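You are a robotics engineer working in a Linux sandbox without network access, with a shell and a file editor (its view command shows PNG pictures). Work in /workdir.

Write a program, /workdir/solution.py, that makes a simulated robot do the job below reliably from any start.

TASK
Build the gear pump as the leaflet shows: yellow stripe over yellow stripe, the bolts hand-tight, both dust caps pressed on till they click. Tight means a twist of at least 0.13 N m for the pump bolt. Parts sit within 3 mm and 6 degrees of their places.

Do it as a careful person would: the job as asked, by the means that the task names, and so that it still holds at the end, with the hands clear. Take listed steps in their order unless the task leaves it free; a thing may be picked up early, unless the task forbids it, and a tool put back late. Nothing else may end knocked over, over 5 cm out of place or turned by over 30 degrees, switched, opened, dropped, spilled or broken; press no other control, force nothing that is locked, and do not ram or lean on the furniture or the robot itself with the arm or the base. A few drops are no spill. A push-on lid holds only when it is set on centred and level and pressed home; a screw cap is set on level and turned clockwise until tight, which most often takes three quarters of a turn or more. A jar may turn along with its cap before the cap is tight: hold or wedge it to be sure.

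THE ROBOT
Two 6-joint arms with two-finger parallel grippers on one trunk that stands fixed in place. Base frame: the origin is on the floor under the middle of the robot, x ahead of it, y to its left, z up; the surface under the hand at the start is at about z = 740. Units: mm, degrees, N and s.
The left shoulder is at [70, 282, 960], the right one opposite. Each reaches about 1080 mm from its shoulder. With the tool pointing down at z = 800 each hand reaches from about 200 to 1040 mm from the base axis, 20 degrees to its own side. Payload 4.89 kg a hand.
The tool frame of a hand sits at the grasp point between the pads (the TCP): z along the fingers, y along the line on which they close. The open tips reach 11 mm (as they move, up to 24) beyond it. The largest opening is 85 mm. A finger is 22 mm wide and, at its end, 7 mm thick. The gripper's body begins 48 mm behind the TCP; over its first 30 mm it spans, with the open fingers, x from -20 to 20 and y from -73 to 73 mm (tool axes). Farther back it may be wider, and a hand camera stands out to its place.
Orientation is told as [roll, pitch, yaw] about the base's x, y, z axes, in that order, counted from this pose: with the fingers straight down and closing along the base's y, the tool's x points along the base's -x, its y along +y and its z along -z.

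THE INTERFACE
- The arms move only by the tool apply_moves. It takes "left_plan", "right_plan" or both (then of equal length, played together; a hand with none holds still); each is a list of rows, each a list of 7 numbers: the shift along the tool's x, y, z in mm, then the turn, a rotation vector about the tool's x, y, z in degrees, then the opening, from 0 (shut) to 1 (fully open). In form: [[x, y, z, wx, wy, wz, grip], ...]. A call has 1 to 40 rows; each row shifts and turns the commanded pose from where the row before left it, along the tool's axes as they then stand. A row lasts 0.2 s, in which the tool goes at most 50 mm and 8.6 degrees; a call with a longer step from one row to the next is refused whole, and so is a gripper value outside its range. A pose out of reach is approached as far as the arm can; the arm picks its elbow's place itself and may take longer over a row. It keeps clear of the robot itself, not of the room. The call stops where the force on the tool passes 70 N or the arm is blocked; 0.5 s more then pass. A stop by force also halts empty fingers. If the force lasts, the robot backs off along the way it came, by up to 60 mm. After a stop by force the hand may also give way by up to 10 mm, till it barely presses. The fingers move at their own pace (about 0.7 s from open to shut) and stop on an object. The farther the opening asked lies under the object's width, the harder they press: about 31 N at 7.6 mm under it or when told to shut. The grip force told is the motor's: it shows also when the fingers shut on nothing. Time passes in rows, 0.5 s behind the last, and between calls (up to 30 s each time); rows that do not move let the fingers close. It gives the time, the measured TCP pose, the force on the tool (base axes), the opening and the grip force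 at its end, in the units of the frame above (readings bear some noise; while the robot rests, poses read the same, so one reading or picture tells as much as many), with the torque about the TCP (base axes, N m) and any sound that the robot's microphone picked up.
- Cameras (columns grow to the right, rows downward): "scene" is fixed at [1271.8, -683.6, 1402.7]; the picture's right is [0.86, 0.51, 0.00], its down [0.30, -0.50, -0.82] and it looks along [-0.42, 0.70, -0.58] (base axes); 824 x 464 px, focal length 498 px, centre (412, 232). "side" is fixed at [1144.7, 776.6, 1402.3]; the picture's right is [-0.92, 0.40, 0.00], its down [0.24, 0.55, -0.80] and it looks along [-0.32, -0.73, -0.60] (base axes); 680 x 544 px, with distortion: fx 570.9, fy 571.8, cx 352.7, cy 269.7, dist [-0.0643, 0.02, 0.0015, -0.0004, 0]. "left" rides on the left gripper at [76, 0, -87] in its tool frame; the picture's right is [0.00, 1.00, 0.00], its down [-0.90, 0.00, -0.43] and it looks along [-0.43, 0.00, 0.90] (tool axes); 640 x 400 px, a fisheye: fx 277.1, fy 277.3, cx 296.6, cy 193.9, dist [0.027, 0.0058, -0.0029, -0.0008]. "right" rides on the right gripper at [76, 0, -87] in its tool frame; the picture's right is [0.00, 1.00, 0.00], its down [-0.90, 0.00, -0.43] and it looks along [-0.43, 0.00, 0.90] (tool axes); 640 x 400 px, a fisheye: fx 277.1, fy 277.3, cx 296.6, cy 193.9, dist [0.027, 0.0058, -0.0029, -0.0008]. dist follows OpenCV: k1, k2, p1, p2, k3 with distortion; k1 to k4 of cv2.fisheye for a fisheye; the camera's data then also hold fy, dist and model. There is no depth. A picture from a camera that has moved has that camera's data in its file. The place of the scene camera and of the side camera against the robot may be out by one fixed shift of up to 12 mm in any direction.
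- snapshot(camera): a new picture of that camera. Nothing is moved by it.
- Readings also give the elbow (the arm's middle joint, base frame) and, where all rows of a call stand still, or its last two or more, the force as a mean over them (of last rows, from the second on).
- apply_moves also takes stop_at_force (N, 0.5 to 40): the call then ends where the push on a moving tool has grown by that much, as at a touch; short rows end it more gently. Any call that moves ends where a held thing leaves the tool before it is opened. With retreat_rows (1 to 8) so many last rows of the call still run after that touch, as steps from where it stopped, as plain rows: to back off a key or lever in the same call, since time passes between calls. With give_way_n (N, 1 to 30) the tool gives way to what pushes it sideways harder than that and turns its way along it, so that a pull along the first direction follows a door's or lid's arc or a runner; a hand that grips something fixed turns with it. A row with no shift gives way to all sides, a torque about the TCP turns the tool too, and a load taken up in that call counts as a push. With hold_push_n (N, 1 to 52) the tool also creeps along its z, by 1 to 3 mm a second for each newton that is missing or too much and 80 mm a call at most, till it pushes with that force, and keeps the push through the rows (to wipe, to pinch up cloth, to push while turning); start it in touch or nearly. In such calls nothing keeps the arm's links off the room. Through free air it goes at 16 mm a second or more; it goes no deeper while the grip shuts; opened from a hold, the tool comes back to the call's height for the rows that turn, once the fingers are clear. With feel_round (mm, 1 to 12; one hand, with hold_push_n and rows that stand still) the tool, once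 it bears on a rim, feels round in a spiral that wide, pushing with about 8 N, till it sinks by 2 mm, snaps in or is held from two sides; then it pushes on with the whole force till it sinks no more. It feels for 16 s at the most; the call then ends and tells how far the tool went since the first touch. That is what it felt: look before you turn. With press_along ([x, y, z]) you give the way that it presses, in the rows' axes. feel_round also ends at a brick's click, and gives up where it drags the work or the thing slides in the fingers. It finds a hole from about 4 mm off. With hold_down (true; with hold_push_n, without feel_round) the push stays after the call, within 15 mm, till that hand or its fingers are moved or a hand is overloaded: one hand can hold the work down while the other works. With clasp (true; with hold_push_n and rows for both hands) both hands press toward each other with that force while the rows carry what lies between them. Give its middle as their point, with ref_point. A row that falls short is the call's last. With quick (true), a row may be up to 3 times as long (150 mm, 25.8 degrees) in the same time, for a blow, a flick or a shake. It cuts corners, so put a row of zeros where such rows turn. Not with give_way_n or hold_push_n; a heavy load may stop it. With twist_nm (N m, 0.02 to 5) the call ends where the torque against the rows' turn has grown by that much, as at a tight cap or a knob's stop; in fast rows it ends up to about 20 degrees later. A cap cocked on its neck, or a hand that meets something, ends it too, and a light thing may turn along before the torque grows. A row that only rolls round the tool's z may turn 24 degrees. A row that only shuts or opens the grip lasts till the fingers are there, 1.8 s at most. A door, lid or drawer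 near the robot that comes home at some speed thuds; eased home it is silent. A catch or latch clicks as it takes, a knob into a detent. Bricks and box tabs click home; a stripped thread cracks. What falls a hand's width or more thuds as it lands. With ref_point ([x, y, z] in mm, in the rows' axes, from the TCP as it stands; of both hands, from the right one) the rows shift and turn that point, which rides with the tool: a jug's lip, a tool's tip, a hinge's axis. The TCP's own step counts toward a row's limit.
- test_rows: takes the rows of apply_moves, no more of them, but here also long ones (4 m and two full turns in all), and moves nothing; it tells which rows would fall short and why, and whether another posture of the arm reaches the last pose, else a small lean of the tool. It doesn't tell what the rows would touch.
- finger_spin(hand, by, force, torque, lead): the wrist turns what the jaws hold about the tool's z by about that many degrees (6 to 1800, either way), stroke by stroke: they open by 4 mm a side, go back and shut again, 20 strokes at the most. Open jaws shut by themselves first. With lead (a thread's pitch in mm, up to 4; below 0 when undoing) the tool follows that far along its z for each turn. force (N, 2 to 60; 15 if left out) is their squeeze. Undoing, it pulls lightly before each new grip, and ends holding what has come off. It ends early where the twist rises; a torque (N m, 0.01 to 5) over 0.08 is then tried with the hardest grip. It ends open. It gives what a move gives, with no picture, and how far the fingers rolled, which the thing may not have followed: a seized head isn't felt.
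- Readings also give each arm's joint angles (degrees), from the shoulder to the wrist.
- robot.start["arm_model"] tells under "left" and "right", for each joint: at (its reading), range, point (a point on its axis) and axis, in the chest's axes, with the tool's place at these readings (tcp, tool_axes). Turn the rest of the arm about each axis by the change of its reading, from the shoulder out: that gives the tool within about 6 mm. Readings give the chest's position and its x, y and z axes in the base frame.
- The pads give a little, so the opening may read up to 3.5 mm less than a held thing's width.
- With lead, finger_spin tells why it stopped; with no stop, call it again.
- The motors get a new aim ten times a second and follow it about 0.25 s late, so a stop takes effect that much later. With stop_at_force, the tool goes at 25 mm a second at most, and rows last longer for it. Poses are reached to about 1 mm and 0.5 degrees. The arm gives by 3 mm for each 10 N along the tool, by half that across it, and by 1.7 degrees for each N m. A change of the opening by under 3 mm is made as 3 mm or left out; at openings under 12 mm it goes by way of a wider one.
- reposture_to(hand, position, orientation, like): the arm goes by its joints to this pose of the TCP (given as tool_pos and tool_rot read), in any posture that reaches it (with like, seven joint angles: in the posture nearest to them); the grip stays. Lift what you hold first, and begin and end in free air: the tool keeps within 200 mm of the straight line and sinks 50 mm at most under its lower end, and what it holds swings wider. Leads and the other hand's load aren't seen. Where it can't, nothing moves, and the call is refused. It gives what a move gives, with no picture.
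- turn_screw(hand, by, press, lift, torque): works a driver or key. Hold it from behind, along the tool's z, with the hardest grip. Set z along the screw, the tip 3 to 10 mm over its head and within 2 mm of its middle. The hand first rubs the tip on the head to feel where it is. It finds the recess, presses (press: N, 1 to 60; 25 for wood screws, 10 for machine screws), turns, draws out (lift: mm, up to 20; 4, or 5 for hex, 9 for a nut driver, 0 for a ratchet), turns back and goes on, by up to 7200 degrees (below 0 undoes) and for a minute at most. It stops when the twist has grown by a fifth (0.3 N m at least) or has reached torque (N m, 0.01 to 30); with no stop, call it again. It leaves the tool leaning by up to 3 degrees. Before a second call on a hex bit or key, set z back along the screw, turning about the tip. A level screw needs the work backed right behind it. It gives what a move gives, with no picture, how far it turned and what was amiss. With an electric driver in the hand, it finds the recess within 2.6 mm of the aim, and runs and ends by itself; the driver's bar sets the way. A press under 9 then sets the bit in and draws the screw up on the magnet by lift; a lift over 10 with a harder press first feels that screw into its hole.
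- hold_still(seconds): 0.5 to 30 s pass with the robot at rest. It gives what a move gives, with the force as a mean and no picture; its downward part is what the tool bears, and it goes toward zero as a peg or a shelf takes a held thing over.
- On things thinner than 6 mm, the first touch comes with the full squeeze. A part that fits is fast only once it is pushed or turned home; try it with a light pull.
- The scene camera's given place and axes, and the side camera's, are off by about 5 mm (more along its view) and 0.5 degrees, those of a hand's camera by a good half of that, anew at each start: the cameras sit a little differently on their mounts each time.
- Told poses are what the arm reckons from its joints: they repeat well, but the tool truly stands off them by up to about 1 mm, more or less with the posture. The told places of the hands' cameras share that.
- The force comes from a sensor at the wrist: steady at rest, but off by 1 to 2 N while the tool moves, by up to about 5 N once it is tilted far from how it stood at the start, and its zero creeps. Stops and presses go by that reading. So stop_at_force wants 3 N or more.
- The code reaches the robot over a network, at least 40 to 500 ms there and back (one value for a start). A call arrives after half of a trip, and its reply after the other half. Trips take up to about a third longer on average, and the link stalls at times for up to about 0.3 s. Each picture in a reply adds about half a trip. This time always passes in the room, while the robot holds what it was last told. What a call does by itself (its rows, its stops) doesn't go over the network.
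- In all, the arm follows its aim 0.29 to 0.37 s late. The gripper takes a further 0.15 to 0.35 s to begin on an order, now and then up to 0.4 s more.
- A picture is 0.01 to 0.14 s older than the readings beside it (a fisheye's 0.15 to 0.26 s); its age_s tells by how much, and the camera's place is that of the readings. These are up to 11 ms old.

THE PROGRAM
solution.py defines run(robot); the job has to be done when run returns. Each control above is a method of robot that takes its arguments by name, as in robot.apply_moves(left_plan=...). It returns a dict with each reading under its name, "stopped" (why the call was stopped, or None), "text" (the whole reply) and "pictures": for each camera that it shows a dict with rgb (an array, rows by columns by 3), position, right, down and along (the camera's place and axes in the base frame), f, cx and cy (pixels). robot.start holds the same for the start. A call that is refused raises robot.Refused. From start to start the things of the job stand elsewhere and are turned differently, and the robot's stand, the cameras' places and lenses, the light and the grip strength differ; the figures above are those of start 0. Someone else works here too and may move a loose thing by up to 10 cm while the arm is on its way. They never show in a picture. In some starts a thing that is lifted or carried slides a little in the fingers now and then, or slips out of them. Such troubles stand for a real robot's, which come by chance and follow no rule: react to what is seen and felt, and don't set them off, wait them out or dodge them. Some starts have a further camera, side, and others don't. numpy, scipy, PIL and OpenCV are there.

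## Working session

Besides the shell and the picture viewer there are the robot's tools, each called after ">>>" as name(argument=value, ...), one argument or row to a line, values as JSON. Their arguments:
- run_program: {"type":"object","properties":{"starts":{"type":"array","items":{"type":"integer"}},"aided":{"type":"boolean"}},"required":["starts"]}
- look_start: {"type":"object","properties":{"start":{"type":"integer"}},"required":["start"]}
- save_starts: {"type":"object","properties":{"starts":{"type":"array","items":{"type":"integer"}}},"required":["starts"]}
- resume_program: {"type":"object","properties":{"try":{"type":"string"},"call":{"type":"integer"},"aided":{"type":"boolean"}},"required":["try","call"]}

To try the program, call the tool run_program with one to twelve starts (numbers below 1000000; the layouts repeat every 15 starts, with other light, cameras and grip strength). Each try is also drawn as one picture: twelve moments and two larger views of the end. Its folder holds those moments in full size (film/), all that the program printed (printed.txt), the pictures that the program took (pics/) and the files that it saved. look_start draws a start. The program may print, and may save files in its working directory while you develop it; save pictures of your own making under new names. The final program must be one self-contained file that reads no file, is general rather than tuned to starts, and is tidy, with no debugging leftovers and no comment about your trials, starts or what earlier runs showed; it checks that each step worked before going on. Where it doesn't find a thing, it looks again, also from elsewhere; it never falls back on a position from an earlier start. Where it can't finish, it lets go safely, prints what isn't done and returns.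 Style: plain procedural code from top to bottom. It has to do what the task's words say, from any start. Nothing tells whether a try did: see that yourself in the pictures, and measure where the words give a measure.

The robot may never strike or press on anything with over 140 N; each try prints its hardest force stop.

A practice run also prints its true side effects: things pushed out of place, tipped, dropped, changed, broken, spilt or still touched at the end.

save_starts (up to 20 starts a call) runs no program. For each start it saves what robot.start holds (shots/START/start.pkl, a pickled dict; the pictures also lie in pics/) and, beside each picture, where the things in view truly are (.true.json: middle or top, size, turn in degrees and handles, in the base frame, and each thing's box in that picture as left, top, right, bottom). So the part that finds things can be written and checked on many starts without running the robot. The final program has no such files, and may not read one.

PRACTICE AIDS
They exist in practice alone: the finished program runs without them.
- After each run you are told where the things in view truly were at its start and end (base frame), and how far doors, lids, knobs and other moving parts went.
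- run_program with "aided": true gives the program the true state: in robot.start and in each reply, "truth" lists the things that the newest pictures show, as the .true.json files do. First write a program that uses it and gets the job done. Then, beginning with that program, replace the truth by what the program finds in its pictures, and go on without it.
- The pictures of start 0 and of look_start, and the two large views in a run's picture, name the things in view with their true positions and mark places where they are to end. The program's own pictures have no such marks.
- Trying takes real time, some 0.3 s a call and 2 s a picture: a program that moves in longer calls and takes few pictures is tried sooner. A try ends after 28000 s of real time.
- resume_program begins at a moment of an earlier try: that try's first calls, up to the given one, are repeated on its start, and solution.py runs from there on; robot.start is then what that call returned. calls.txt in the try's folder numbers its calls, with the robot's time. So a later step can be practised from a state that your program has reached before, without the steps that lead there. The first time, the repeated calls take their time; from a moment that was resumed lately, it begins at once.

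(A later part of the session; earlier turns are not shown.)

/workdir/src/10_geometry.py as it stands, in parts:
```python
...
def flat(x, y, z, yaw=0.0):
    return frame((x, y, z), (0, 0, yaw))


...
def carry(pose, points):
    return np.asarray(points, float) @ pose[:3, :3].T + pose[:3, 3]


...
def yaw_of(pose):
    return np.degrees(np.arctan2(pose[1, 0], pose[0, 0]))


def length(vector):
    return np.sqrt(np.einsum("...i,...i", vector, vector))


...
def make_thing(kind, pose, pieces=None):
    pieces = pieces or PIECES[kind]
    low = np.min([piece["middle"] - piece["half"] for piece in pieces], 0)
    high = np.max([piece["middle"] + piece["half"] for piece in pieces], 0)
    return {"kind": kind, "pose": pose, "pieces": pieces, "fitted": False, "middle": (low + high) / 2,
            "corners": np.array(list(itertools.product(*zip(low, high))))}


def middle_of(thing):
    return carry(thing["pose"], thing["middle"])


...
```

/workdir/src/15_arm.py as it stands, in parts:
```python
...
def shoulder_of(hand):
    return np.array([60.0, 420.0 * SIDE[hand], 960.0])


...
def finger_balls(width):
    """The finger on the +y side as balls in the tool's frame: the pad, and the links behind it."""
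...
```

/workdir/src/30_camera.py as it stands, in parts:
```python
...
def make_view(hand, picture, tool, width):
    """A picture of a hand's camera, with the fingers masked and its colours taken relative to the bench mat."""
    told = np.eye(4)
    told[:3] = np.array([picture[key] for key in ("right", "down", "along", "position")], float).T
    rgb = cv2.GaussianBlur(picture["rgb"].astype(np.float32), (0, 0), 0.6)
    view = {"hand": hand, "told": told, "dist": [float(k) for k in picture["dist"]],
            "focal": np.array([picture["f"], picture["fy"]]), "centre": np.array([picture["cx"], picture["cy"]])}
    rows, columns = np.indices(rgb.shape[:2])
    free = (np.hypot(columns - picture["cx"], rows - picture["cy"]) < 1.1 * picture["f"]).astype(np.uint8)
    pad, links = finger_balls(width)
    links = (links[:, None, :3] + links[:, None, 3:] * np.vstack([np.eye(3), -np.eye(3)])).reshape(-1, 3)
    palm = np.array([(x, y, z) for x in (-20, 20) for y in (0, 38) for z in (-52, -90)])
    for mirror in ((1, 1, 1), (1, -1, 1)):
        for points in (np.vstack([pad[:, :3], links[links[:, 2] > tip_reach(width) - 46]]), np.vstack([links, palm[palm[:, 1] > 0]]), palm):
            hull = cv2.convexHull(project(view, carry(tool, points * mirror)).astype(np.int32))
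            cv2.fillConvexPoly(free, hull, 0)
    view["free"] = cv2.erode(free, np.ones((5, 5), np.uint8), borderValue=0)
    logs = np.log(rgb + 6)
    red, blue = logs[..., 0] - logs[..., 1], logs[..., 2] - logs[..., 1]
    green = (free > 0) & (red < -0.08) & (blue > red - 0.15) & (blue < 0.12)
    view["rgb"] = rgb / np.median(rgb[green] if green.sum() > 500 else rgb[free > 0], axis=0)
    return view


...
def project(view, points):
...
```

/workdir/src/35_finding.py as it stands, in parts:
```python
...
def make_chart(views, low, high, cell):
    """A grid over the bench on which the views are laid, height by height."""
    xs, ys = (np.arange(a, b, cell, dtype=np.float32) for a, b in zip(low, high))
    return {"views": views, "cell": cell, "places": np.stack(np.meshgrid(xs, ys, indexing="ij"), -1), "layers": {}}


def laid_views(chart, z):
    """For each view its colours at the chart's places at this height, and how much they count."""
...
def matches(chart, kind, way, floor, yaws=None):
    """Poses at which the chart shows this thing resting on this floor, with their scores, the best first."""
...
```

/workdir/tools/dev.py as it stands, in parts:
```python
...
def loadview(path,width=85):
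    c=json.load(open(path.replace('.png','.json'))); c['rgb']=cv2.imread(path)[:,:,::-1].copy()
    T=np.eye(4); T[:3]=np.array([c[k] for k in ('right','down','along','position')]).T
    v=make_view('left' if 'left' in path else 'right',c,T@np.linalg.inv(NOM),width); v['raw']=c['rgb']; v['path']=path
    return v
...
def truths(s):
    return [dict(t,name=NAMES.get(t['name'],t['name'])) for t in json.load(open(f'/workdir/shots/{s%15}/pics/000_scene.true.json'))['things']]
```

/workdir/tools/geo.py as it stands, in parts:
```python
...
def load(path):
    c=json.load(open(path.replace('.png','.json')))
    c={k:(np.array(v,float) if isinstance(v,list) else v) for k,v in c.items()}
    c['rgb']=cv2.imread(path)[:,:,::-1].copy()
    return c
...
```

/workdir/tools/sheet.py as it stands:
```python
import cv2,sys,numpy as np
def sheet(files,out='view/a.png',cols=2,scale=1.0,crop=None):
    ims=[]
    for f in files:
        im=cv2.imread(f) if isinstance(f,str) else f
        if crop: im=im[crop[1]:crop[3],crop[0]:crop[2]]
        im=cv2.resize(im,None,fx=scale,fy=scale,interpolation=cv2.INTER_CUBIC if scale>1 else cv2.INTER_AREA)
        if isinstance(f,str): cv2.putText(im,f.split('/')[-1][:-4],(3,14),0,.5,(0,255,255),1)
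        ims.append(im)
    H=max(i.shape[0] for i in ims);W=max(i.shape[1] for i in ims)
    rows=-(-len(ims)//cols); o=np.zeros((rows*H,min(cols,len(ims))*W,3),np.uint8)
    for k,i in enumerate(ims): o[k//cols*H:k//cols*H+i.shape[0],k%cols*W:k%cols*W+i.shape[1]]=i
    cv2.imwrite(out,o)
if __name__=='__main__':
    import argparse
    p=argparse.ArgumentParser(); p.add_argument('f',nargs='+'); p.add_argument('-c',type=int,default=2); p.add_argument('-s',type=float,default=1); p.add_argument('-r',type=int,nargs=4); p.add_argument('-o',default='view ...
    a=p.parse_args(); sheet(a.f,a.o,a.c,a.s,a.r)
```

```bash
cd /workdir && cat src/35_finding.py tools/dev.py old/src1/20_motion.py
```

```text
# ---------------------------------------------------------------- finding things

def make_chart(views, low, high, cell):
    """A grid over the bench on which the views are laid, height by height."""
    xs, ys = (np.arange(a, b, cell, dtype=np.float32) for a, b in zip(low, high))
    return {"views": views, "cell": cell, "places": np.stack(np.meshgrid(xs, ys, indexing="ij"), -1), "layers": {}}


def laid_views(chart, z):
    """For each view its colours at the chart's places at this height, and how much they count."""
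    points = np.dstack([chart["places"], np.full(chart["places"].shape[:2], z, np.float32)])
    for view in chart["views"]:
        pixels, ray = project(view, points), eye_of(view).astype(np.float32) - points
        reach = length(ray)
        yield sample(view["rgb"], pixels), sample(view["free"], pixels) * np.maximum(ray[..., 2] / reach, 0) ** 5 * (300 / reach) ** 2


def layer(chart, colour, z):
    """How much of a colour the views show at each place at this height."""
    if (colour, z) not in chart["layers"]:
        total, weights = 0, 0.002
        for rgb, weight in laid_views(chart, z):
            total, weights = total + weight * likeness(rgb, colour), weights + weight
        chart["layers"][colour, z] = total / weights
    return chart["layers"][colour, z]


def marks_of(kind, rest, cell):
    """A thing from above: places (x, y, z, weight) for each colour, weighted against the places round about."""
    thing = make_thing(kind, rest)
    corners = carry(rest, thing["corners"])
    low, high = corners.min(0) - (5 * cell + 8, 5 * cell + 8, 0), corners.max(0) + (5 * cell + 8, 5 * cell + 8, 0)
    grid = np.stack(np.meshgrid(*(np.arange(a + cell / 4, b, cell / 2) for a, b in zip(low[:2], high[:2])), indexing="ij"), -1)
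    top, owner = np.full(grid.shape[:2], -1.0), np.full(grid.shape[:2], -1)
    for z in np.arange(0.1, high[2] + 1, max(1.0, cell / 2)):
        local = carry(inverse(rest), np.dstack([grid, np.full(grid.shape[:2], z)]))
        for index, piece in enumerate(thing["pieces"]):
            inside = piece_distance(piece, local) < cell / 8
            if index == 0 and abs(rest[2, 2]) > 0.9:
                for x, y, radius in HOLES.get(kind, []):
                    inside &= np.hypot(local[..., 0] - x, local[..., 1] - y) > radius
            top[inside], owner[inside] = z, index
    marks = {}
    for colour in {piece["colour"] for piece in thing["pieces"]} - {None}:
        own = np.isin(owner, [i for i, piece in enumerate(thing["pieces"]) if piece["colour"] == colour])
        if own.sum() < 12:
            continue
        away, nearest = ndimage.distance_transform_edt(~own, cell / 2, return_indices=True)
        round_about = (away > 1 + cell / 2) & (away < 6 + 2 * cell) & ((owner < 0) | (colour == "yellow"))
        weight = own / own.sum() - round_about / round_about.sum()
        marks[colour] = np.dstack([grid, top[tuple(nearest)], weight])[weight != 0]
    return marks


def matches(chart, kind, way, floor, yaws=None):
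    """Poses at which the chart shows this thing resting on this floor, with their scores, the best first."""
    rest, cell = resting(kind, way), chart["cell"]
    marks = marks_of(kind, rest, cell)
    if yaws is None:
        upright_rod = PIECES[kind][0]["corner"] == PIECES[kind][0]["half"][0] and way != "lying"
        one_way = kind in ("cover", "leaflet", "bolt", "drive gear")
        yaws = [0] if upright_rod else np.arange(0, 360 if one_way else 180, 5 if "rack" in kind or kind == "leaflet" else 9)
    scores, rung = [], 4 * cell
    for yaw in yaws:
        score = 1.0
        for colour, rows in marks.items():
            cells = np.round(carry(flat(0, 0, 0, yaw), rows[:, :3])[:, :2] / cell).astype(int)
            levels = rung * np.round((floor + rows[:, 2] - 2) / rung) + 2
            reach, total = abs(cells).max(), 0
            for z in np.unique(levels):
                kernel = np.zeros((2 * reach + 1, 2 * reach + 1), np.float32)
                np.add.at(kernel, tuple((cells[levels == z] + reach).T), rows[levels == z, 3])
                total = total + cv2.filter2D(layer(chart, colour, z), -1, kernel, borderType=cv2.BORDER_CONSTANT)
            score = score * np.maximum(total, 0.01) ** (1 / len(marks))
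        scores.append(score)
    best, which = np.max(scores, 0), np.argmax(scores, 0)
    peaks = np.argwhere((best == ndimage.maximum_filter(best, int(14 / cell) | 1)) & (best > 0.1))
    found = [(float(best[i, j]), flat(*chart["places"][i, j], floor, yaws[which[i, j]]) @ rest) for i, j in peaks]
    return sorted(found, key=lambda match: -match[0])[:40]
"""offline access to the program's parts"""
import glob, json, os, sys, pickle, time
import numpy as np, cv2
np.set_printoptions(precision=2,suppress=True,linewidth=150)
sys.path.insert(0,'/workdir/tools')
from sheet import sheet
for f in sorted(glob.glob('/workdir/src/[0-9]*.py')): exec(compile(open(f).read(),f,'exec'))
world.update(mount={'left':np.eye(4),'right':np.eye(4)},things=[],load={'left':None,'right':None})
NOM=np.eye(4); NOM[:3]=np.array([[0,1,0],[-.9030,0,-.4297],[-.4297,0,.9030],[76.2,0,-86.9]]).T
def loadview(path,width=85):
    c=json.load(open(path.replace('.png','.json'))); c['rgb']=cv2.imread(path)[:,:,::-1].copy()
    T=np.eye(4); T[:3]=np.array([c[k] for k in ('right','down','along','position')]).T
    v=make_view('left' if 'left' in path else 'right',c,T@np.linalg.inv(NOM),width); v['raw']=c['rgb']; v['path']=path
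    return v
def overlay(view,items,scale=5,size=None,px=200):
    uv=np.vstack([project(view,carry(p,o[:,:3])) for p,o in items]); c=(uv.min(0)+uv.max(0))/2
    h=size or int((uv.max(0)-uv.min(0)).max()/2+8); scale=scale if size else px/h
    M=np.array([[scale,0,-(c[0]-h)*scale],[0,scale,-(c[1]-h)*scale]])
    im=cv2.warpAffine(np.ascontiguousarray(view['raw'][:,:,::-1]),M,(int(2*h*scale),int(2*h*scale)),flags=cv2.INTER_CUBIC)
    for q in uv@M[:,:2].T+M[:,2]: cv2.circle(im,(int(round(q[0])),int(round(q[1]))),1,(255,0,255),-1)
    return im
NAMES={'bronze bushing':'bushing','dowel pin':'dowel','gear housing':'housing','pump cover':'cover','blue dust cap':'blue cap','red dust cap':'red cap','pump bolt':'bolt'}
def truths(s):
    return [dict(t,name=NAMES.get(t['name'],t['name'])) for t in json.load(open(f'/workdir/shots/{s%15}/pics/000_scene.true.json'))['things']]


# ---------------------------------------------------------------- talking to the robot

def note(reply):
    world["reply"] = reply
    return reply


def tool_pose(hand):
    reply = world["reply"]
    pose = frame(reply[hand + "_tool_pos"])
    pose[:3, :3] = Rotation.from_euler("xyz", reply[hand + "_tool_rot"], degrees=True).as_matrix()
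    return pose @ DOWN


def opening(hand):
    return world["reply"][hand + "_width"]


def force(hand):
    return np.array(world["reply"][hand + "_wrist_force"], float)


def tip_reach(width):
    """How far the fingertips stand beyond the TCP at this opening."""
    return float(np.interp(width, (0, 10, 21, 34, 47, 59, 72, 85), (24, 24.4, 24.1, 23.1, 21.6, 19.4, 15.9, 10.7)))


def rows_through(hand, poses):
    rows, last = [], world["aim"][hand]
    for pose in poses:
        step = inverse(last) @ pose
        rows.append([*map(float, step[:3, 3]), *map(float, turn_of(step)), min(1.0, world["grip"][hand] / 85)])
        last = pose
    return rows


def play(hand, poses, **options):
    """Runs the commanded pose through these poses. Gives False where the robot stopped early."""
    for first in range(0, len(poses), 40):
        chunk = [world["aim"][hand]] + poses[first:first + 40]
        reply = note(world["robot"].apply_moves(**{hand + "_plan": rows_through(hand, chunk[1:])}, **options))
        world["aim"][hand] = chunk[-1]
        if reply["stopped"] or "hold_push_n" in options:
            reached = tool_pose(hand)
            nearest = min(chunk, key=lambda pose: sum(gap(pose, reached)))
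            shift, way = reached[:3, 3] - nearest[:3, 3], unit(chunk[-1][:3, 3] - chunk[0][:3, 3])
            along = way * (shift @ way)
            straight = "stop_at_force" in options and length(shift - along) < 1.5
            world["aim"][hand] = shifted(nearest, along if straight else shift)
        if reply["stopped"]:
            return False
    return True


def glide(hand, pose, step=40.0, **options):
    return play(hand, between(world["aim"][hand], pose, step, 8), **options)


def settle(hand, pose):
    """In free air: takes up any offset between the commanded and the measured pose."""
    for _ in range(2):
        distance, turned = gap(tool_pose(hand), pose)
        if distance < 0.9 and turned < 0.8:
            break
        world["aim"][hand] = tool_pose(hand)
        glide(hand, pose)


def set_grip(hand, width):
    world["grip"][hand] = width
    play(hand, [world["aim"][hand]])


def look(hand):
    picture = world["robot"].snapshot(camera=hand)["pictures"][hand]
    return make_view(hand, picture, tool_pose(hand), opening(hand))
```

```bash
cd /workdir && cat tools/t3.py tools/t2.py tools/sheet.py tools/exp_common.py; ls data/survey0 data/survey0/pics; python3 -c "
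import json;d=json.load(open('shots/0/pics/000_scene.true.json'));
for t in d['things']: print(t)"
```

```text
from dev import *
v=loadview('runs/008_start13/pics/195_left.png',74); v2=loadview('runs/007_start13/pics/036_left.png',19.6); v3=loadview('data/survey13/pics/004_right.png',85); v4=loadview('runs/007_start13/pics/117_left.png',8)
sheet([np.clip(x['raw'][:,:,::-1]+(1-x['free'][...,None])*np.array([0,0,70]),0,255).astype('u1') for x in (v,v2,v3,v4)])
from dev import *
rows={}
ims=[]
for s in range(15):
    tr=json.load(open(f'shots/{s}/pics/000_scene.true.json'))['things']
    vs=[loadview(f) for f in sorted(glob.glob(f'data/survey{s}/pics/*_[lr]*.png')) if '000_' not in f]
    d=[t for t in tr if t['name']=='idler gear'][0]; A=d['centre'][0]<800
    P=flat(860,d['centre'][1]+231,740,90) if A else flat(840,d['centre'][1]-231,740,-90)
    pts={'orange':[carry(P,p) for p in((70,0,6),(-70,0,6),(70,15,6))],'base':[carry(P,p) for p in((0,20,62),(0,-20,62),(25,21,62))],'wood':[carry(P,p) for p in((-256,110,60),(-161,122,60),(200,90,45))]}
    for t in tr:
        X=flat(*t['centre'],t['yaw']); n=t['name']
        if n=='wear plate': pts['bronze']=[carry(X,p) for p in((0,20,4),(0,-20,4))]
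        if n=='gear housing': pts['steel']=[carry(X,p) for p in((0,22,11),(0,-22,11))]
        if n=='pump cover': pts['dark']=[carry(X,p) for p in((30,0,7),(-35,5,7))]
        if 'dust' in n: pts[n.split()[0]]=[carry(X,(0,0,9))]
    for k,ps in pts.items():
        for p in ps:
            for v in sorted(vs,key=lambda v:length(camera_pose(v)[:2,3]-p[:2]))[:4]:
                uv=project(v,np.array([p])); 
                if 100<uv[0,0]<500 and 5<uv[0,1]<230: rows.setdefault(k,[]).append(np.log(sample(v['rgb'],uv)[0]+.03))
    m=[np.median((cv2.GaussianBlur(v['raw'].astype('f4'),(0,0),.6)/np.maximum(v['rgb'],1e-3)).reshape(-1,3),0) for v in vs]
    print(s,np.round(m[0]),np.round(m[1]),np.round(m[4]),np.round(m[5]))
    ims.append(vs[2]['raw'][:,:,::-1])
for k,r in rows.items():
    r=np.array(r); f=np.stack([r[:,0]-r[:,1],r[:,2]-r[:,1],r.mean(1)],1)
    print(k,len(r),'r-g',np.percentile(f[:,0],(5,50,95)),'b-g',np.percentile(f[:,1],(5,50,95)),'lum',np.percentile(f[:,2],(5,50,95)))
sheet(ims,cols=4,scale=.6)
import cv2,sys,numpy as np
def sheet(files,out='view/a.png',cols=2,scale=1.0,crop=None):
    ims=[]
    for f in files:
        im=cv2.imread(f) if isinstance(f,str) else f
        if crop: im=im[crop[1]:crop[3],crop[0]:crop[2]]
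        im=cv2.resize(im,None,fx=scale,fy=scale,interpolation=cv2.INTER_CUBIC if scale>1 else cv2.INTER_AREA)
        if isinstance(f,str): cv2.putText(im,f.split('/')[-1][:-4],(3,14),0,.5,(0,255,255),1)
        ims.append(im)
    H=max(i.shape[0] for i in ims);W=max(i.shape[1] for i in ims)
    rows=-(-len(ims)//cols); o=np.zeros((rows*H,min(cols,len(ims))*W,3),np.uint8)
    for k,i in enumerate(ims): o[k//cols*H:k//cols*H+i.shape[0],k%cols*W:k%cols*W+i.shape[1]]=i
    cv2.imwrite(out,o)
if __name__=='__main__':
    import argparse
    p=argparse.ArgumentParser(); p.add_argument('f',nargs='+'); p.add_argument('-c',type=int,default=2); p.add_argument('-s',type=float,default=1); p.add_argument('-r',type=int,nargs=4); p.add_argument('-o',default='view/a.png')
    a=p.parse_args(); sheet(a.f,a.o,a.c,a.s,a.r)
import pickle, os
np.set_printoptions(precision=2,suppress=True,linewidth=150)
LUM=(1/3,1/3,1/3); ANY=(0,0,0); RED=(1,0,0)
def holes(z,bore=10.3,d=4.2,b=5.5,c=LUM):
    return np.vstack([circle(s*15.25,0,z,bore,c,True) for s in(-1,1) if bore]+[circle(s*46,0,z,d,c,True) for s in(-1,1) if d]+[circle(s*42,t*19,z,b,c,True) for s in(-1,1) for t in(-1,1)])
def begin(robot):
    world['robot']=robot; note(robot.start); world['aim']={h:tool_pose(h) for h in HANDS}; world['grip']={h:85. for h in HANDS}
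def show(h,tag=''):
    r=world['reply']; print(tag,'t',r['t'],r[h+'_tool_pos'],r[h+'_tool_rot'],'F',r[h+'_wrist_force'],'w',r[h+'_width'],r[h+'_gripper_force'],(r['stopped'] or '')[:60],{k:v for k,v in r.items() if 'sound' in k or 'reach' in k} or '')
def extra():
    print('   |',' | '.join(l for l in world['reply']['text'].split('\n') if not l.startswith(('left_','right_','chest','t:','left joints','right joints'))))
def T(x,y,z,yaw=0,tilt=0): return flat(x,y,z,yaw)@frame(turn=(0,-tilt,0))@DOWN
def over(h,pose,z=900):
    a=world['aim'][h]; p=[]
    for q in (raised(a,max(0,z-a[2,3])),raised(pose,max(0,z-pose[2,3])),pose):
        if sum(gap(a,q))>.01: p+=between(a,q,40,8); a=q
    return play(h,p)
def calibrate(h,x,y,yaw,poses):
    vs=[]
    for p in poses: over(h,p); vs.append(look(h))
    def scene(k): return [(dict(v,mount=frame(k[:3],k[3:6])),flat(x+k[6],y+k[7],802+k[8],yaw+k[9])) for v in vs]
    k,q=fit_edges(scene,lambda e:holes(0),[3,3,5,.4,.4,.4,5,5,5,2],(8,6,4,3,2,1.5,1.5)); print('cal',h,k,q)
    world['mount'][h]=frame(k[:3],k[3:6]); world['pump']=flat(x+k[6],y+k[7],740+k[8],yaw+k[9])
def fitpart(v,pose,outline,sig=(3,3,.01,3),spans=(6,4,3,2,1.5)):
    k,q=fit_edges(lambda k:[(v,pose@flat(*k))],outline if callable(outline) else lambda e:outline,sig,spans)
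    p=pose@flat(*k); print('   fit',p[:3,3],round(yaw_of(p),2),round(q,2)); return p
def touch(h,depth,f=6,step=1.5): return glide(h,raised(world['aim'][h],-depth),step,stop_at_force=f)
def save(name): pickle.dump({k:v for k,v in world.items() if k not in('robot','reply')},open(name,'wb'))
def restore(robot,path):
    world.update(pickle.load(open(path,'rb'))); world['robot']=robot; note(robot.start)
def capture(h,at,depth,offs,f=8):
    for dx,dy in offs:
        p=shifted(at,(dx,dy,0)); glide(h,p); settle(h,p); e=tool_pose(h)[:3,3]-at[:3,3]
        touch(h,depth,f); r=tool_pose(h)[:3,3]-at[:3,3]; print('   off',e[:2],'->',r,force(h),opening(h),world['reply']['t'])
def truth(*names):
    r=world['robot'].snapshot(camera='scene')
    for t in r.get('truth',[]):
        if any(n in t['name'] for n in names) and t['centre'][2]>775: print('   T',t['name'],t['centre'],t['yaw'],t['tilt'],t['foot_top_z'])
def rect(z,c): return np.vstack([line((-48,s*29,z),(48,s*29,z),(0,s,0),c,20) for s in(-1,1)]+[line((s*54,-22,z),(s*54,22,z),(s,0,0),c,10) for s in(-1,1)])
def feel(h,f=12,r=4,n=3,**kw):
    play(h,[world['aim'][h]]*n,hold_push_n=f,feel_round=r,**kw); show(h,'feel'); extra()
def up(h,d=40):
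    glide(h,raised(world['aim'][h],d),10); print('   drift',tool_pose(h)[:3,3]-world['aim'][h][:3,3],turn_of(inverse(world['aim'][h])@tool_pose(h))); world['aim'][h]=tool_pose(h)
def lying(x,y,heading,z=750,pitch=4.5): return flat(x,y,z,heading)@frame(turn=(0,90-pitch,0))
def bolt_outline(eye):
    side=unit(np.array([-eye[1],eye[0],0])); o=[]
    for s in(-1,1): o.append(line(s*5*side+(0,0,-3),s*5*side+(0,0,-42),s*side,ANY,16))
    a=np.degrees(np.arctan2(eye[1],eye[0]))
    tip=circle(0,0,-65,4.5,ANY,arc=(a-60,a+60) if eye[2]>-65 else (a+120,a+240),count=6); tip[:,6:9]=(0,0,-1)
    fl=circle(0,0,0,10,ANY,arc=(a-80,a+80),count=12); fl[:,6:9]=(0,0,-1)
    return np.vstack(o+[tip,fl])
data/survey0:
calls.txt
film
film.png
pics
printed.txt
solution.py
truth.pkl

data/survey0/pics:
000_left.json
000_left.png
000_right.json
000_right.png
000_scene.json
000_scene.png
000_side.json
000_side.png
003_left.json
003_left.png
004_right.json
004_right.png
007_left.json
007_left.png
008_right.json
008_right.png
010_left.json
010_left.png
011_right.json
011_right.png
014_left.json
014_left.png
015_right.json
015_right.png
017_left.json
017_left.png
018_right.json
018_right.png
021_left.json
021_left.png
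022_right.json
022_right.png
025_left.json
025_left.png
026_right.json
026_right.png
{'name': 'bronze bushing', 'centre': [739.0, -76.0, 750.0], 'size': [20.0, 20.0, 20.0], 'yaw': -115.0, 'tilt': 0, 'foot_top_z': [740.0, 760.0], 'box': [337, 259, 347, 272]}
{'name': 'bronze bushing', 'centre': [863.0, -404.0, 750.0], 'size': [20.0, 20.0, 20.0], 'yaw': 4.0, 'tilt': 0, 'foot_top_z': [740.0, 760.0], 'box': [268, 402, 283, 420]}
{'name': 'bronze bushing', 'centre': [977.0, -185.0, 750.0], 'size': [20.0, 20.0, 20.0], 'yaw': 53.0, 'tilt': 0, 'foot_top_z': [740.0, 760.0], 'box': [408, 336, 420, 352]}
{'name': 'bronze bushing', 'centre': [686.0, -258.0, 750.0], 'size': [20.0, 20.0, 20.0], 'yaw': 57.0, 'tilt': 0, 'foot_top_z': [740.0, 760.0], 'box': [253, 303, 262, 311]}
{'name': 'dowel pin', 'centre': [750.0, -181.0, 799.0], 'size': [8.0, 8.0, 50.0], 'yaw': 90.0, 'tilt': 0, 'foot_top_z': [774.0, 824.0], 'box': [306, 267, 312, 279]}
{'name': 'dowel pin', 'centre': [750.0, -141.0, 799.0], 'size': [8.0, 8.0, 50.0], 'yaw': 90.0, 'tilt': 0, 'foot_top_z': [774.0, 824.0], 'box': [320, 255, 325, 267]}
{'name': 'drive gear', 'centre': [740.0, 52.0, 790.0], 'size': [36.0, 34.0, 100.0], 'yaw': 132.0, 'tilt': 0, 'foot_top_z': [740.0, 840.0], 'box': [367, 199, 383, 239]}
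{'name': 'idler gear', 'centre': [750.0, -231.0, 813.0], 'size': [36.0, 34.0, 62.0], 'yaw': 90.0, 'tilt': 0, 'foot_top_z': [782.0, 844.0], 'box': [279, 273, 301, 300]}
{'name': 'wear plate', 'centre': [841.0, -288.0, 753.0], 'size': [108.0, 58.0, 8.0], 'yaw': 89.0, 'tilt': 0, 'foot_top_z': [749.0, 757.0], 'box': [279, 325, 346, 382]}
{'name': 'gear housing', 'centre': [950.0, 172.0, 751.0], 'size': [108.0, 58.0, 22.0], 'yaw': 123.0, 'tilt': 0, 'foot_top_z': [740.0, 762.0], 'box': [468, 216, 501, 253]}
{'name': 'pump cover', 'centre': [940.0, 342.0, 761.0], 'size': [108.0, 58.0, 42.0], 'yaw': 95.0, 'tilt': 0, 'foot_top_z': [740.0, 782.0], 'box': [490, 181, 525, 215]}
{'name': 'blue dust cap', 'centre': [628.0, 307.0, 749.0], 'size': [23.0, 23.0, 18.0], 'yaw': -109.0, 'tilt': 0, 'foot_top_z': [740.0, 758.0], 'box': [390, 170, 399, 180]}
{'name': 'red dust cap', 'centre': [758.0, -11.0, 749.0], 'size': [18.0, 18.0, 18.0], 'yaw': -148.0, 'tilt': 0, 'foot_top_z': [740.0, 758.0], 'box': [362, 247, 371, 258]}
{'name': 'pump bolt', 'centre': [680.0, 207.0, 747.0], 'size': [20.0, 20.0, 76.0], 'yaw': -177.0, 'tilt': 85, 'foot_top_z': [733.0, 762.0], 'box': [385, 189, 395, 208]}
{'name': 'pump bolt', 'centre': [852.0, 314.0, 747.0], 'size': [20.0, 20.0, 76.0], 'yaw': -1.0, 'tilt': 85, 'foot_top_z': [733.0, 762.0], 'box': [457, 190, 483, 203]}
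{'name': 'pump bolt', 'centre': [971.0, 54.0, 747.0], 'size': [20.0, 20.0, 76.0], 'yaw': -9.0, 'tilt': 85, 'foot_top_z': [733.0, 762.0], 'box': [463, 252, 478, 281]}
```

```bash
cd /workdir && python3 - <<'E'
import re
p='src/30_camera.py'; s=open(p).read()
a=s.index('    pad, links = finger_balls(width)'); b=s.index('    logs = np.log(rgb + 6)')
s=s[:a]+'''    pad, links = finger_balls(width)
    links = (links[:, None, :3] + (links[:, None, 3:] + 3) * np.vstack([np.eye(3), -np.eye(3)])).reshape(-1, 3)
    palm = np.array([(x, y, z) for x in (-22, 22) for y in (0, 40) for z in (-48, -90)])
    knuckle = np.vstack([pad[pad[:, 1] > width / 2, :3], links[links[:, 1] > width / 2 + 8]])
    for mirror, points in itertools.product(((1, 1, 1), (1, -1, 1)), (pad[:, :3], knuckle, np.vstack([links, palm[palm[:, 1] > 0]]), palm)):
        cv2.fillConvexPoly(free, cv2.convexHull(project(view, carry(tool, points * mirror)).round().astype(np.int32)), 0)
    view["free"] = cv2.erode(free, np.ones((3, 3), np.uint8), borderValue=0)
'''+s[b:]
open(p,'w').write(s)
E
python3 tools/t3.py
```

```text
(no output)
```

View /workdir/view/a.png

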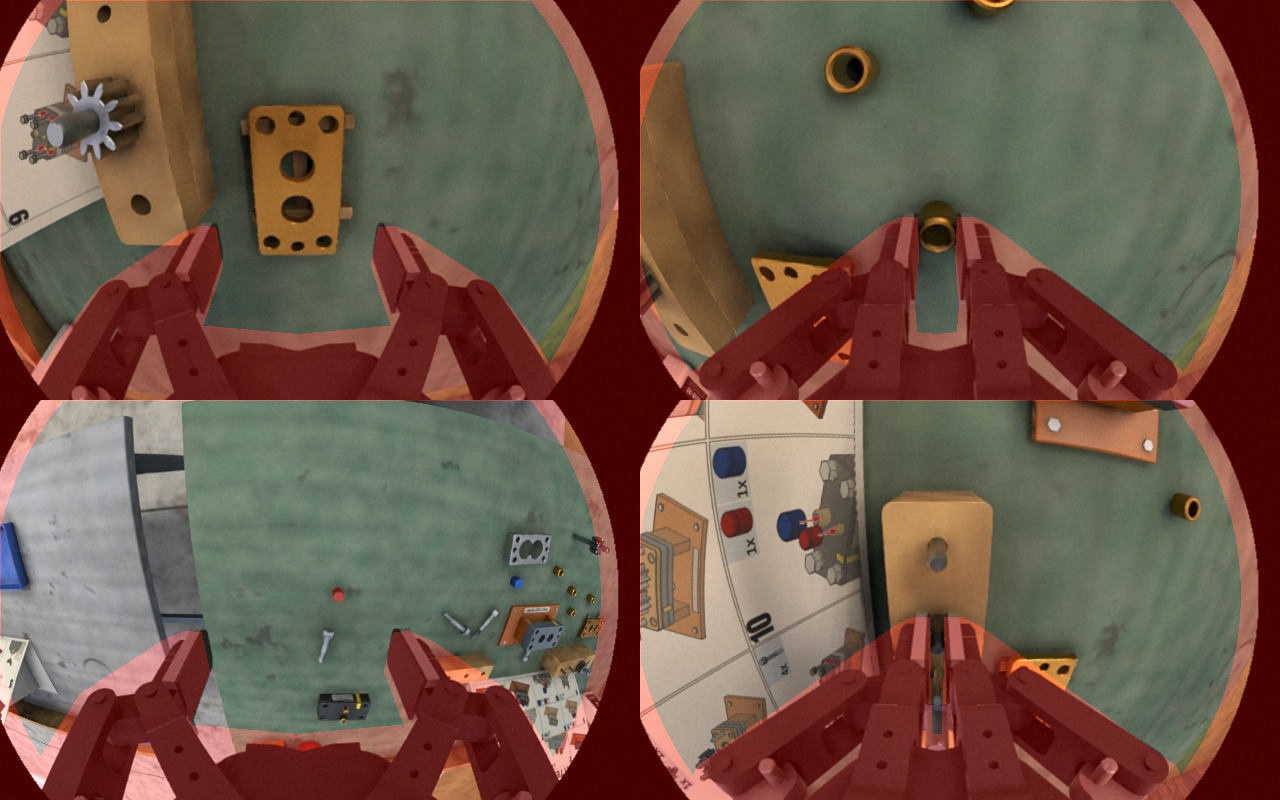

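```bash
cd /workdir && cat > tools/t4.py <<'E'
from dev import *
def surveyviews(s): return [loadview(f) for f in sorted(glob.glob(f'data/survey{s}/pics/*_[lr]*.png'))]
def truepump(s):
    d=[t for t in truths(s) if t['name']=='idler gear'][0]; A=d['centre'][0]<800
    return flat(860,d['centre'][1]+231,740,90) if A else flat(840,d['centre'][1]-231,740,-90)
if __name__=='__main__':
  for s in map(int,sys.argv[1:]):
    t0=time.time(); vs=surveyviews(s); tr=truths(s); P=truepump(s)
    coarse=make_chart(vs,(400,-720),(1280,720),6); ch=make_chart(vs,(480,-640),(1220,640),2.5)
    print('start',s,'pump',P[:2,3],yaw_of(P))
    for kind,way,floor,c in [('leaflet','upright',740,coarse),('base','upright',740,ch),('tall rack','upright',740,ch),('low rack','upright',740,ch),('wear plate','upright',749,ch),('housing','upright',740,ch),('cover','upright',740,ch),('drive gear','upright',740,ch),('idler gear','upright',782,ch),('dowel','upright',774,ch),('bushing','upright',740,ch),('red cap','upright',740,ch),('blue cap','upright',740,ch),('bolt','lying',740,ch)]:
        t1=time.time(); m=matches(c,kind,way,floor); out=[]
        for sc,p in m[:COUNTS.get(kind,1)+3]:
            mid=middle_of(make_thing(kind,p)); T=[t for t in tr if t['name']==kind]
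            d=min([length(mid[:2]-t['centre'][:2]) for t in T] or [-1])
            out.append(f'{sc:.2f}'+(f'[{d:.0f}]' if 0<=d<12 else f'({mid[0]:.0f},{mid[1]:.0f},{yaw_of(p):.0f})'))
        print(f'  {kind:11s} {time.time()-t1:.1f}s',' '.join(out))
E
python3 tools/t4.py 0 13
```

```text
start 0 pump [860.   0.] 90.0
  leaflet     2.3s 0.47(1201,426,90) 0.46(1201,-348,90) 0.45(1201,-366,90) 0.45(1201,378,90)
  base        0.8s 
  tall rack   0.5s 0.53(750,-215,90) 0.42(772,212,90) 0.34(750,-132,90) 0.20(750,-335,90)
  low rack    0.4s 0.64(770,205,90) 0.31(738,-208,85) 0.29(735,-230,90) 0.25(742,-152,80)
  wear plate  0.3s 0.66[1] 0.26(862,-310,0) 0.26(860,-270,171) 0.25(822,-308,171)
  housing     0.3s 0.64[0] 0.23(508,-550,90) 0.21(508,-585,90) 0.21(608,-138,90)
  cover       0.9s 0.39[3] 0.21(930,305,162)
  drive gear  0.3s 0.50(752,-230,0) 0.43[0] 0.31(498,-625,0) 0.28(492,555,0)
  idler gear  0.0s 0.50[3] 0.43(740,52,0) 0.31(498,-625,0) 0.28(492,555,0)
  dowel       0.0s 0.39(485,-635,0) 0.39(952,100,0) 0.36(740,-235,0) 0.35(485,-232,0) 0.35(740,-228,0)
  bushing     0.2s 0.36(858,-332,0) 0.36(820,-330,0) 0.35(858,-248,0) 0.35(858,-312,0) 0.35(822,-245,0) 0.35(855,-290,0) 0.34(858,-262,0)
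  red cap     0.2s 0.43[1]
  blue cap    0.2s 0.62[1]
  bolt        1.6s 0.50(810,440,171) 0.48[1] 0.44[2] 0.38(922,173,-54) 0.38(943,142,117) 0.38(932,158,-54) 0.38(927,165,-54)
start 13 pump [840. 100.] -90.0
  leaflet     2.3s 0.41(475,-510,-90) 0.40(475,-492,-90) 0.38(1069,180,-90) 0.37(1068,191,-95)
  base        0.8s 
  tall rack   0.4s 0.46(955,315,90) 0.46(925,-100,90) 0.45(925,-120,90) 0.29(955,235,90)
  low rack    0.4s 0.65(932,-105,90) 0.26(945,300,100) 0.24(945,330,80) 0.23(962,322,90)
  wear plate  0.3s 0.60[2] 0.26(845,380,171) 0.26(848,422,0) 0.25(882,412,162)
  housing     0.3s 0.60[3] 0.31(1165,-612,0) 0.26(535,-612,0) 0.22(1080,-612,0)
  cover       0.9s 0.36[3]
  drive gear  0.3s 0.40[4] 0.39(1202,-598,0) 0.35(952,332,0) 0.33(1028,-588,0)
  idler gear  0.0s 0.40(622,168,0) 0.39(1202,-598,0) 0.35[3] 0.33(1028,-588,0)
  dowel       0.0s 0.47(1140,-625,0) 0.40(962,330,0) 0.38(1122,-635,0) 0.36(958,342,0) 0.36(485,-635,0)
  bushing     0.2s 0.22(855,440,0) 0.21(885,425,0) 0.21(848,428,0) 0.20(872,440,0) 0.19(882,398,0) 0.19(845,400,0) 0.19(852,358,0)
  red cap     0.2s 0.35[2] 0.21(1178,-410,0) 0.18(1210,-388,0) 0.16(1210,-412,0)
  blue cap    0.2s 0.38[5]
  bolt        1.6s 0.46(685,-8,99) 0.45[4] 0.44(682,23,-90) 0.43(682,10,-90) 0.40(638,-13,90) 0.39(1158,-635,180) 0.39(638,2,90)/workdir/src/35_finding.py:52: RuntimeWarning: invalid value encountered in divide
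  weight = own / own.sum() - round_about / round_about.sum()
```

```bash
cd /workdir && cat > tools/t5.py <<'E'
from t4 import *
ims=[]
for s,z in ((0,750),(13,750)):
    vs=surveyviews(s); ch=make_chart(vs,(400,-720),(1280,720),1.2)
    tot=0;ws=1e-4
    for rgb,w in laid_views(ch,z): tot=tot+rgb*w[...,None]; ws=ws+w
    ims.append(np.clip(tot/ws[...,None]*np.array([90,115,100]),0,255).astype('u1')[::-1,::-1,::-1].copy())
sheet(ims,cols=1)
E
python3 tools/t5.py
```

```text
(no output)
```

View /workdir/view/a.png

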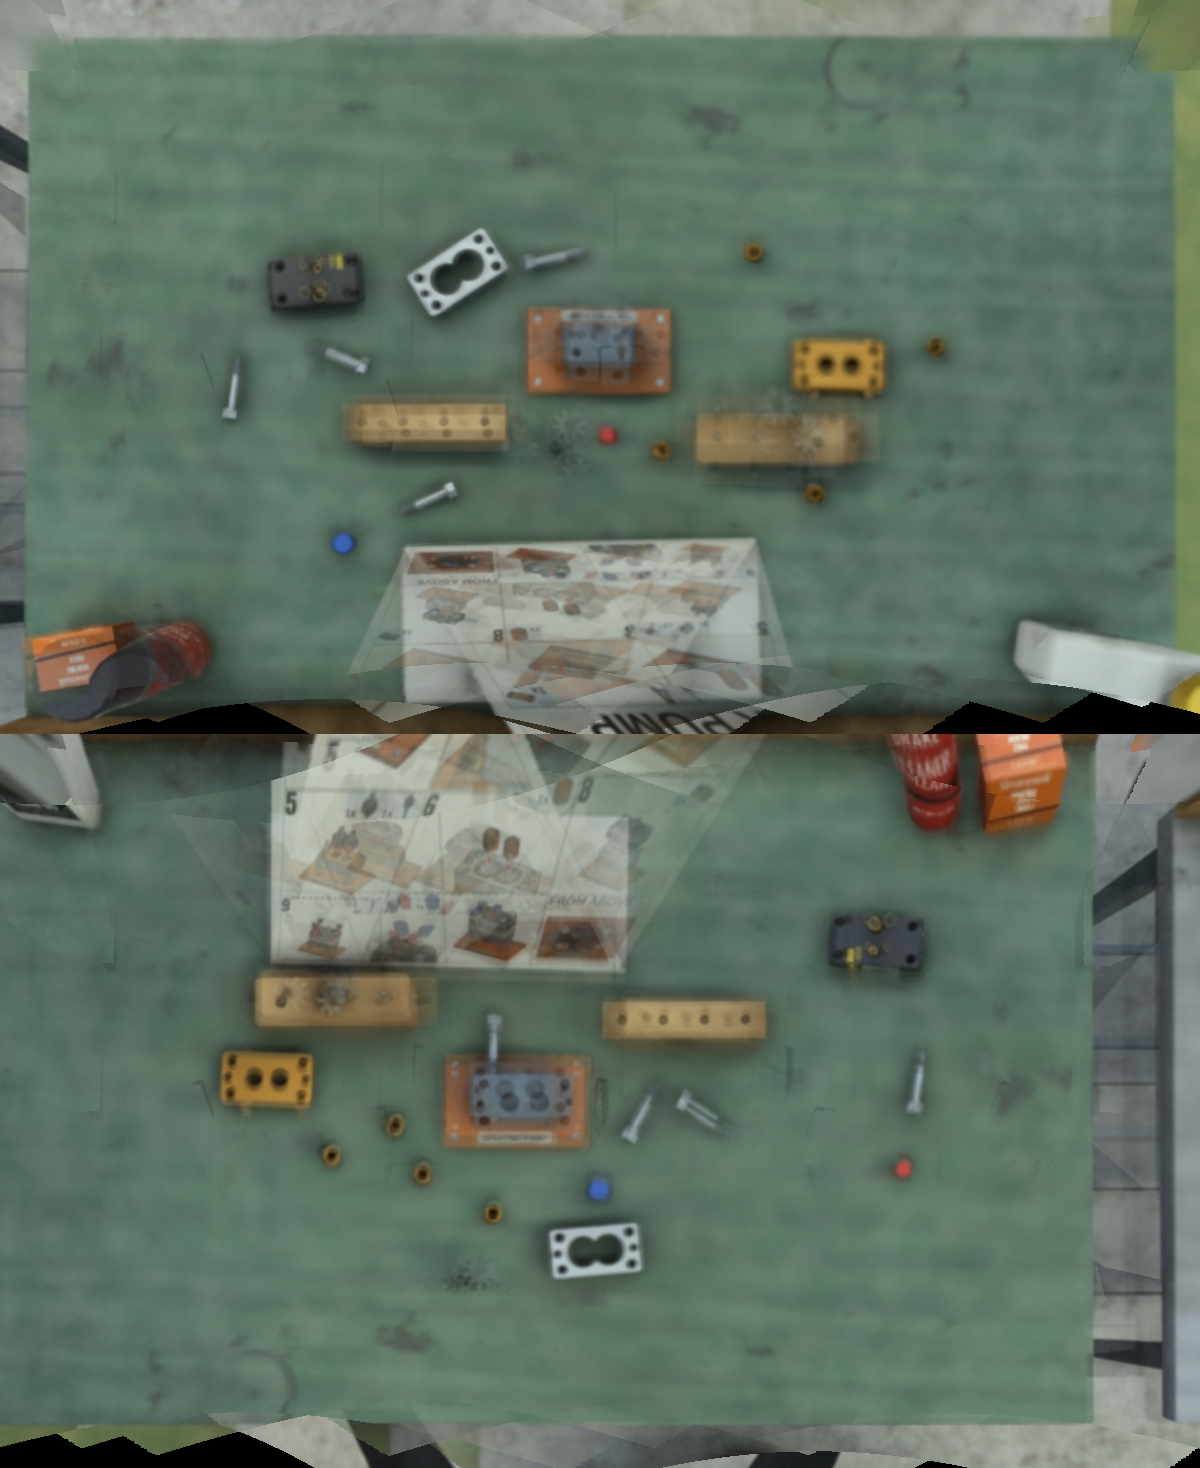

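```bash
cd /workdir && cat > tools/t6.py <<'E'
from dev import *
for s in range(15):
    out=[]
    for t in truths(s):
        if t['name'] not in PIECES: continue
        c=np.array(t['centre']); best=[]
        for h in SIDE:
            d=c[:2]-shoulder_of(h)[:2]; best.append((length(d),h,(t['yaw']-np.degrees(np.arctan2(d[1],d[0]))+90)%180-90))
        best.sort()
        if best[0][0]>915: out.append(f"{t['name']}({c[0]:.0f},{c[1]:.0f}) "+' '.join(f"{h[0]}:{r:.0f}"+(f"/{a:.0f}" if t['name'] in PLATES+('bolt',) else '') for r,h,a in best if r<1120))
    print(s,'; '.join(out))
E
python3 tools/t6.py; grep -n "def run" -A45 runs/008_start13/solution.py | cut -c1-220 | head -70
```

```text
0 bushing(977,-185) r:947 l:1099; housing(950,172) l:924/-41 r:1069/89; bolt(971,54) l:982/13 r:1027/-36
1 bushing(971,-20) r:995 l:1012; housing(1087,161) l:1059/76; bolt(995,43) l:1008/-26 r:1043/-74
2 bushing(952,-58) r:963 l:1012; dowel(950,81) l:952 r:1021; dowel(950,41) l:967 r:1002; idler gear(950,131) l:936 r:1047; cover(1009,-453) r:950/-61
3 bushing(1103,-200) r:1066; housing(1035,166) l:1008/78
4 bushing(1033,229) l:992; dowel(950,181) l:922 r:1074; dowel(950,141) l:933 r:1052; cover(1062,-323) r:1007/84; bolt(988,32) l:1006/35 r:1032/-14
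5 bushing(1045,178) l:1014; cover(1119,-302) r:1066/17
6 housing(1053,-93) r:1045/-45 l:1118/0; bolt(940,98) l:937/44 r:1021/-6; bolt(1025,253) l:979/63
7 housing(981,1) l:1012/-17 r:1013/-66; blue cap(925,100) l:922 r:1009
8 bushing(1005,-158) r:981 l:1108; housing(1008,-71) r:1010/-47 l:1068/0
9 bushing(983,-18) r:1007 l:1022; housing(986,205) l:951/-38 r:1117/-85; bolt(994,418) l:934/51
10 bushing(964,185) l:934 r:1088; blue cap(982,82) l:982 r:1050; bolt(1015,-122) r:1000/79 l:1098/-54; bolt(1017,-361) r:959/-77
11 bushing(1035,-103) r:1025 l:1106; housing(969,223) l:930/-88 r:1113/45; cover(1032,42) l:1043/-66 r:1076/68; bolt(996,442) l:936/-66
12 bushing(983,-103) r:976 l:1061; bushing(991,40) l:1006 r:1038; cover(1002,324) l:947/-86
13 cover(1025,-333) r:969/81
14 bushing(1045,-240) r:1001; housing(941,151) l:921/-34 r:1050/-84; cover(995,290) l:944/-60; bolt(1007,28) l:1025/-76 r:1048/57
305:def run(robot):
306-    restore(robot,'/workdir/runs/007_start13/w.pkl'); h='left'; P=world['pump']; print(P[:3,3],yaw_of(P))
307-    world['aim'][h]=tool_pose(h)
308-    wear=np.vstack([holes(8,10.7,4.4,5.6,RED)])
309-    world['grip'][h]=74; over(h,T(864,398,830,87),890); b=fitpart(look(h),flat(864,398,749,-93),wear)
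310-    g=T(b[0,3],b[1,3],749+1+19.6,yaw_of(b)+180); glide(h,g,10); settle(h,g); b=fitpart(look(h),b,wear)
311-    set_grip(h,0); show(h,'grip'); b=fitpart(look(h),b,wear); 
312-    glide(h,raised(g,30),8); show(h,'lifted'); b=fitpart(look(h),raised(b,30),wear,(3,3,3,3)); held=inverse(tool_pose(h))@b; print(held[:3,3])
313-    tgt=raised(P,102)@inverse(held)
314-    over(h,tgt,890); show(h,'over'); v=look(h); fitpart(v,tool_pose(h)@held,wear,(3,3,3,3))
315-    capture(h,tgt,8,[(2,0),(1.3,0),(.8,0),(0,2),(0,1.3),(0,.8),(.4,0),(0,0)])
316-    touch(h,40,15); show(h,'down'); extra(); look(h); set_grip(h,72); glide(h,raised(world['aim'][h],50)); look(h); truth('wear','dowel')
317-    save('w1.pkl')
318-    world['grip'][h]=30; over(h,T(950,331,880,90),900); look(h)
319-    g=T(950,331,844-14+24.3,90); glide(h,g,10); settle(h,g); look(h); set_grip(h,0); show(h,'grip'); look(h)
320-    glide(h,raised(g,40),8); show(h,'lifted'); look(h)
321-    c=carry(P,(15.25,0,0)); tgt=T(c[0],c[1],810+2+62-14+24.3,90); over(h,tgt,910); look(h)
322-    capture(h,tgt,8,[(2,0),(1.3,0),(.8,0),(0,2),(0,1.3),(0,.8),(.4,0),(0,0)])
323-    touch(h,30,15); show(h,'down'); extra(); look(h); set_grip(h,30); glide(h,raised(world['aim'][h],40)); look(h); truth('idler')
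324-    save('w.pkl')
```

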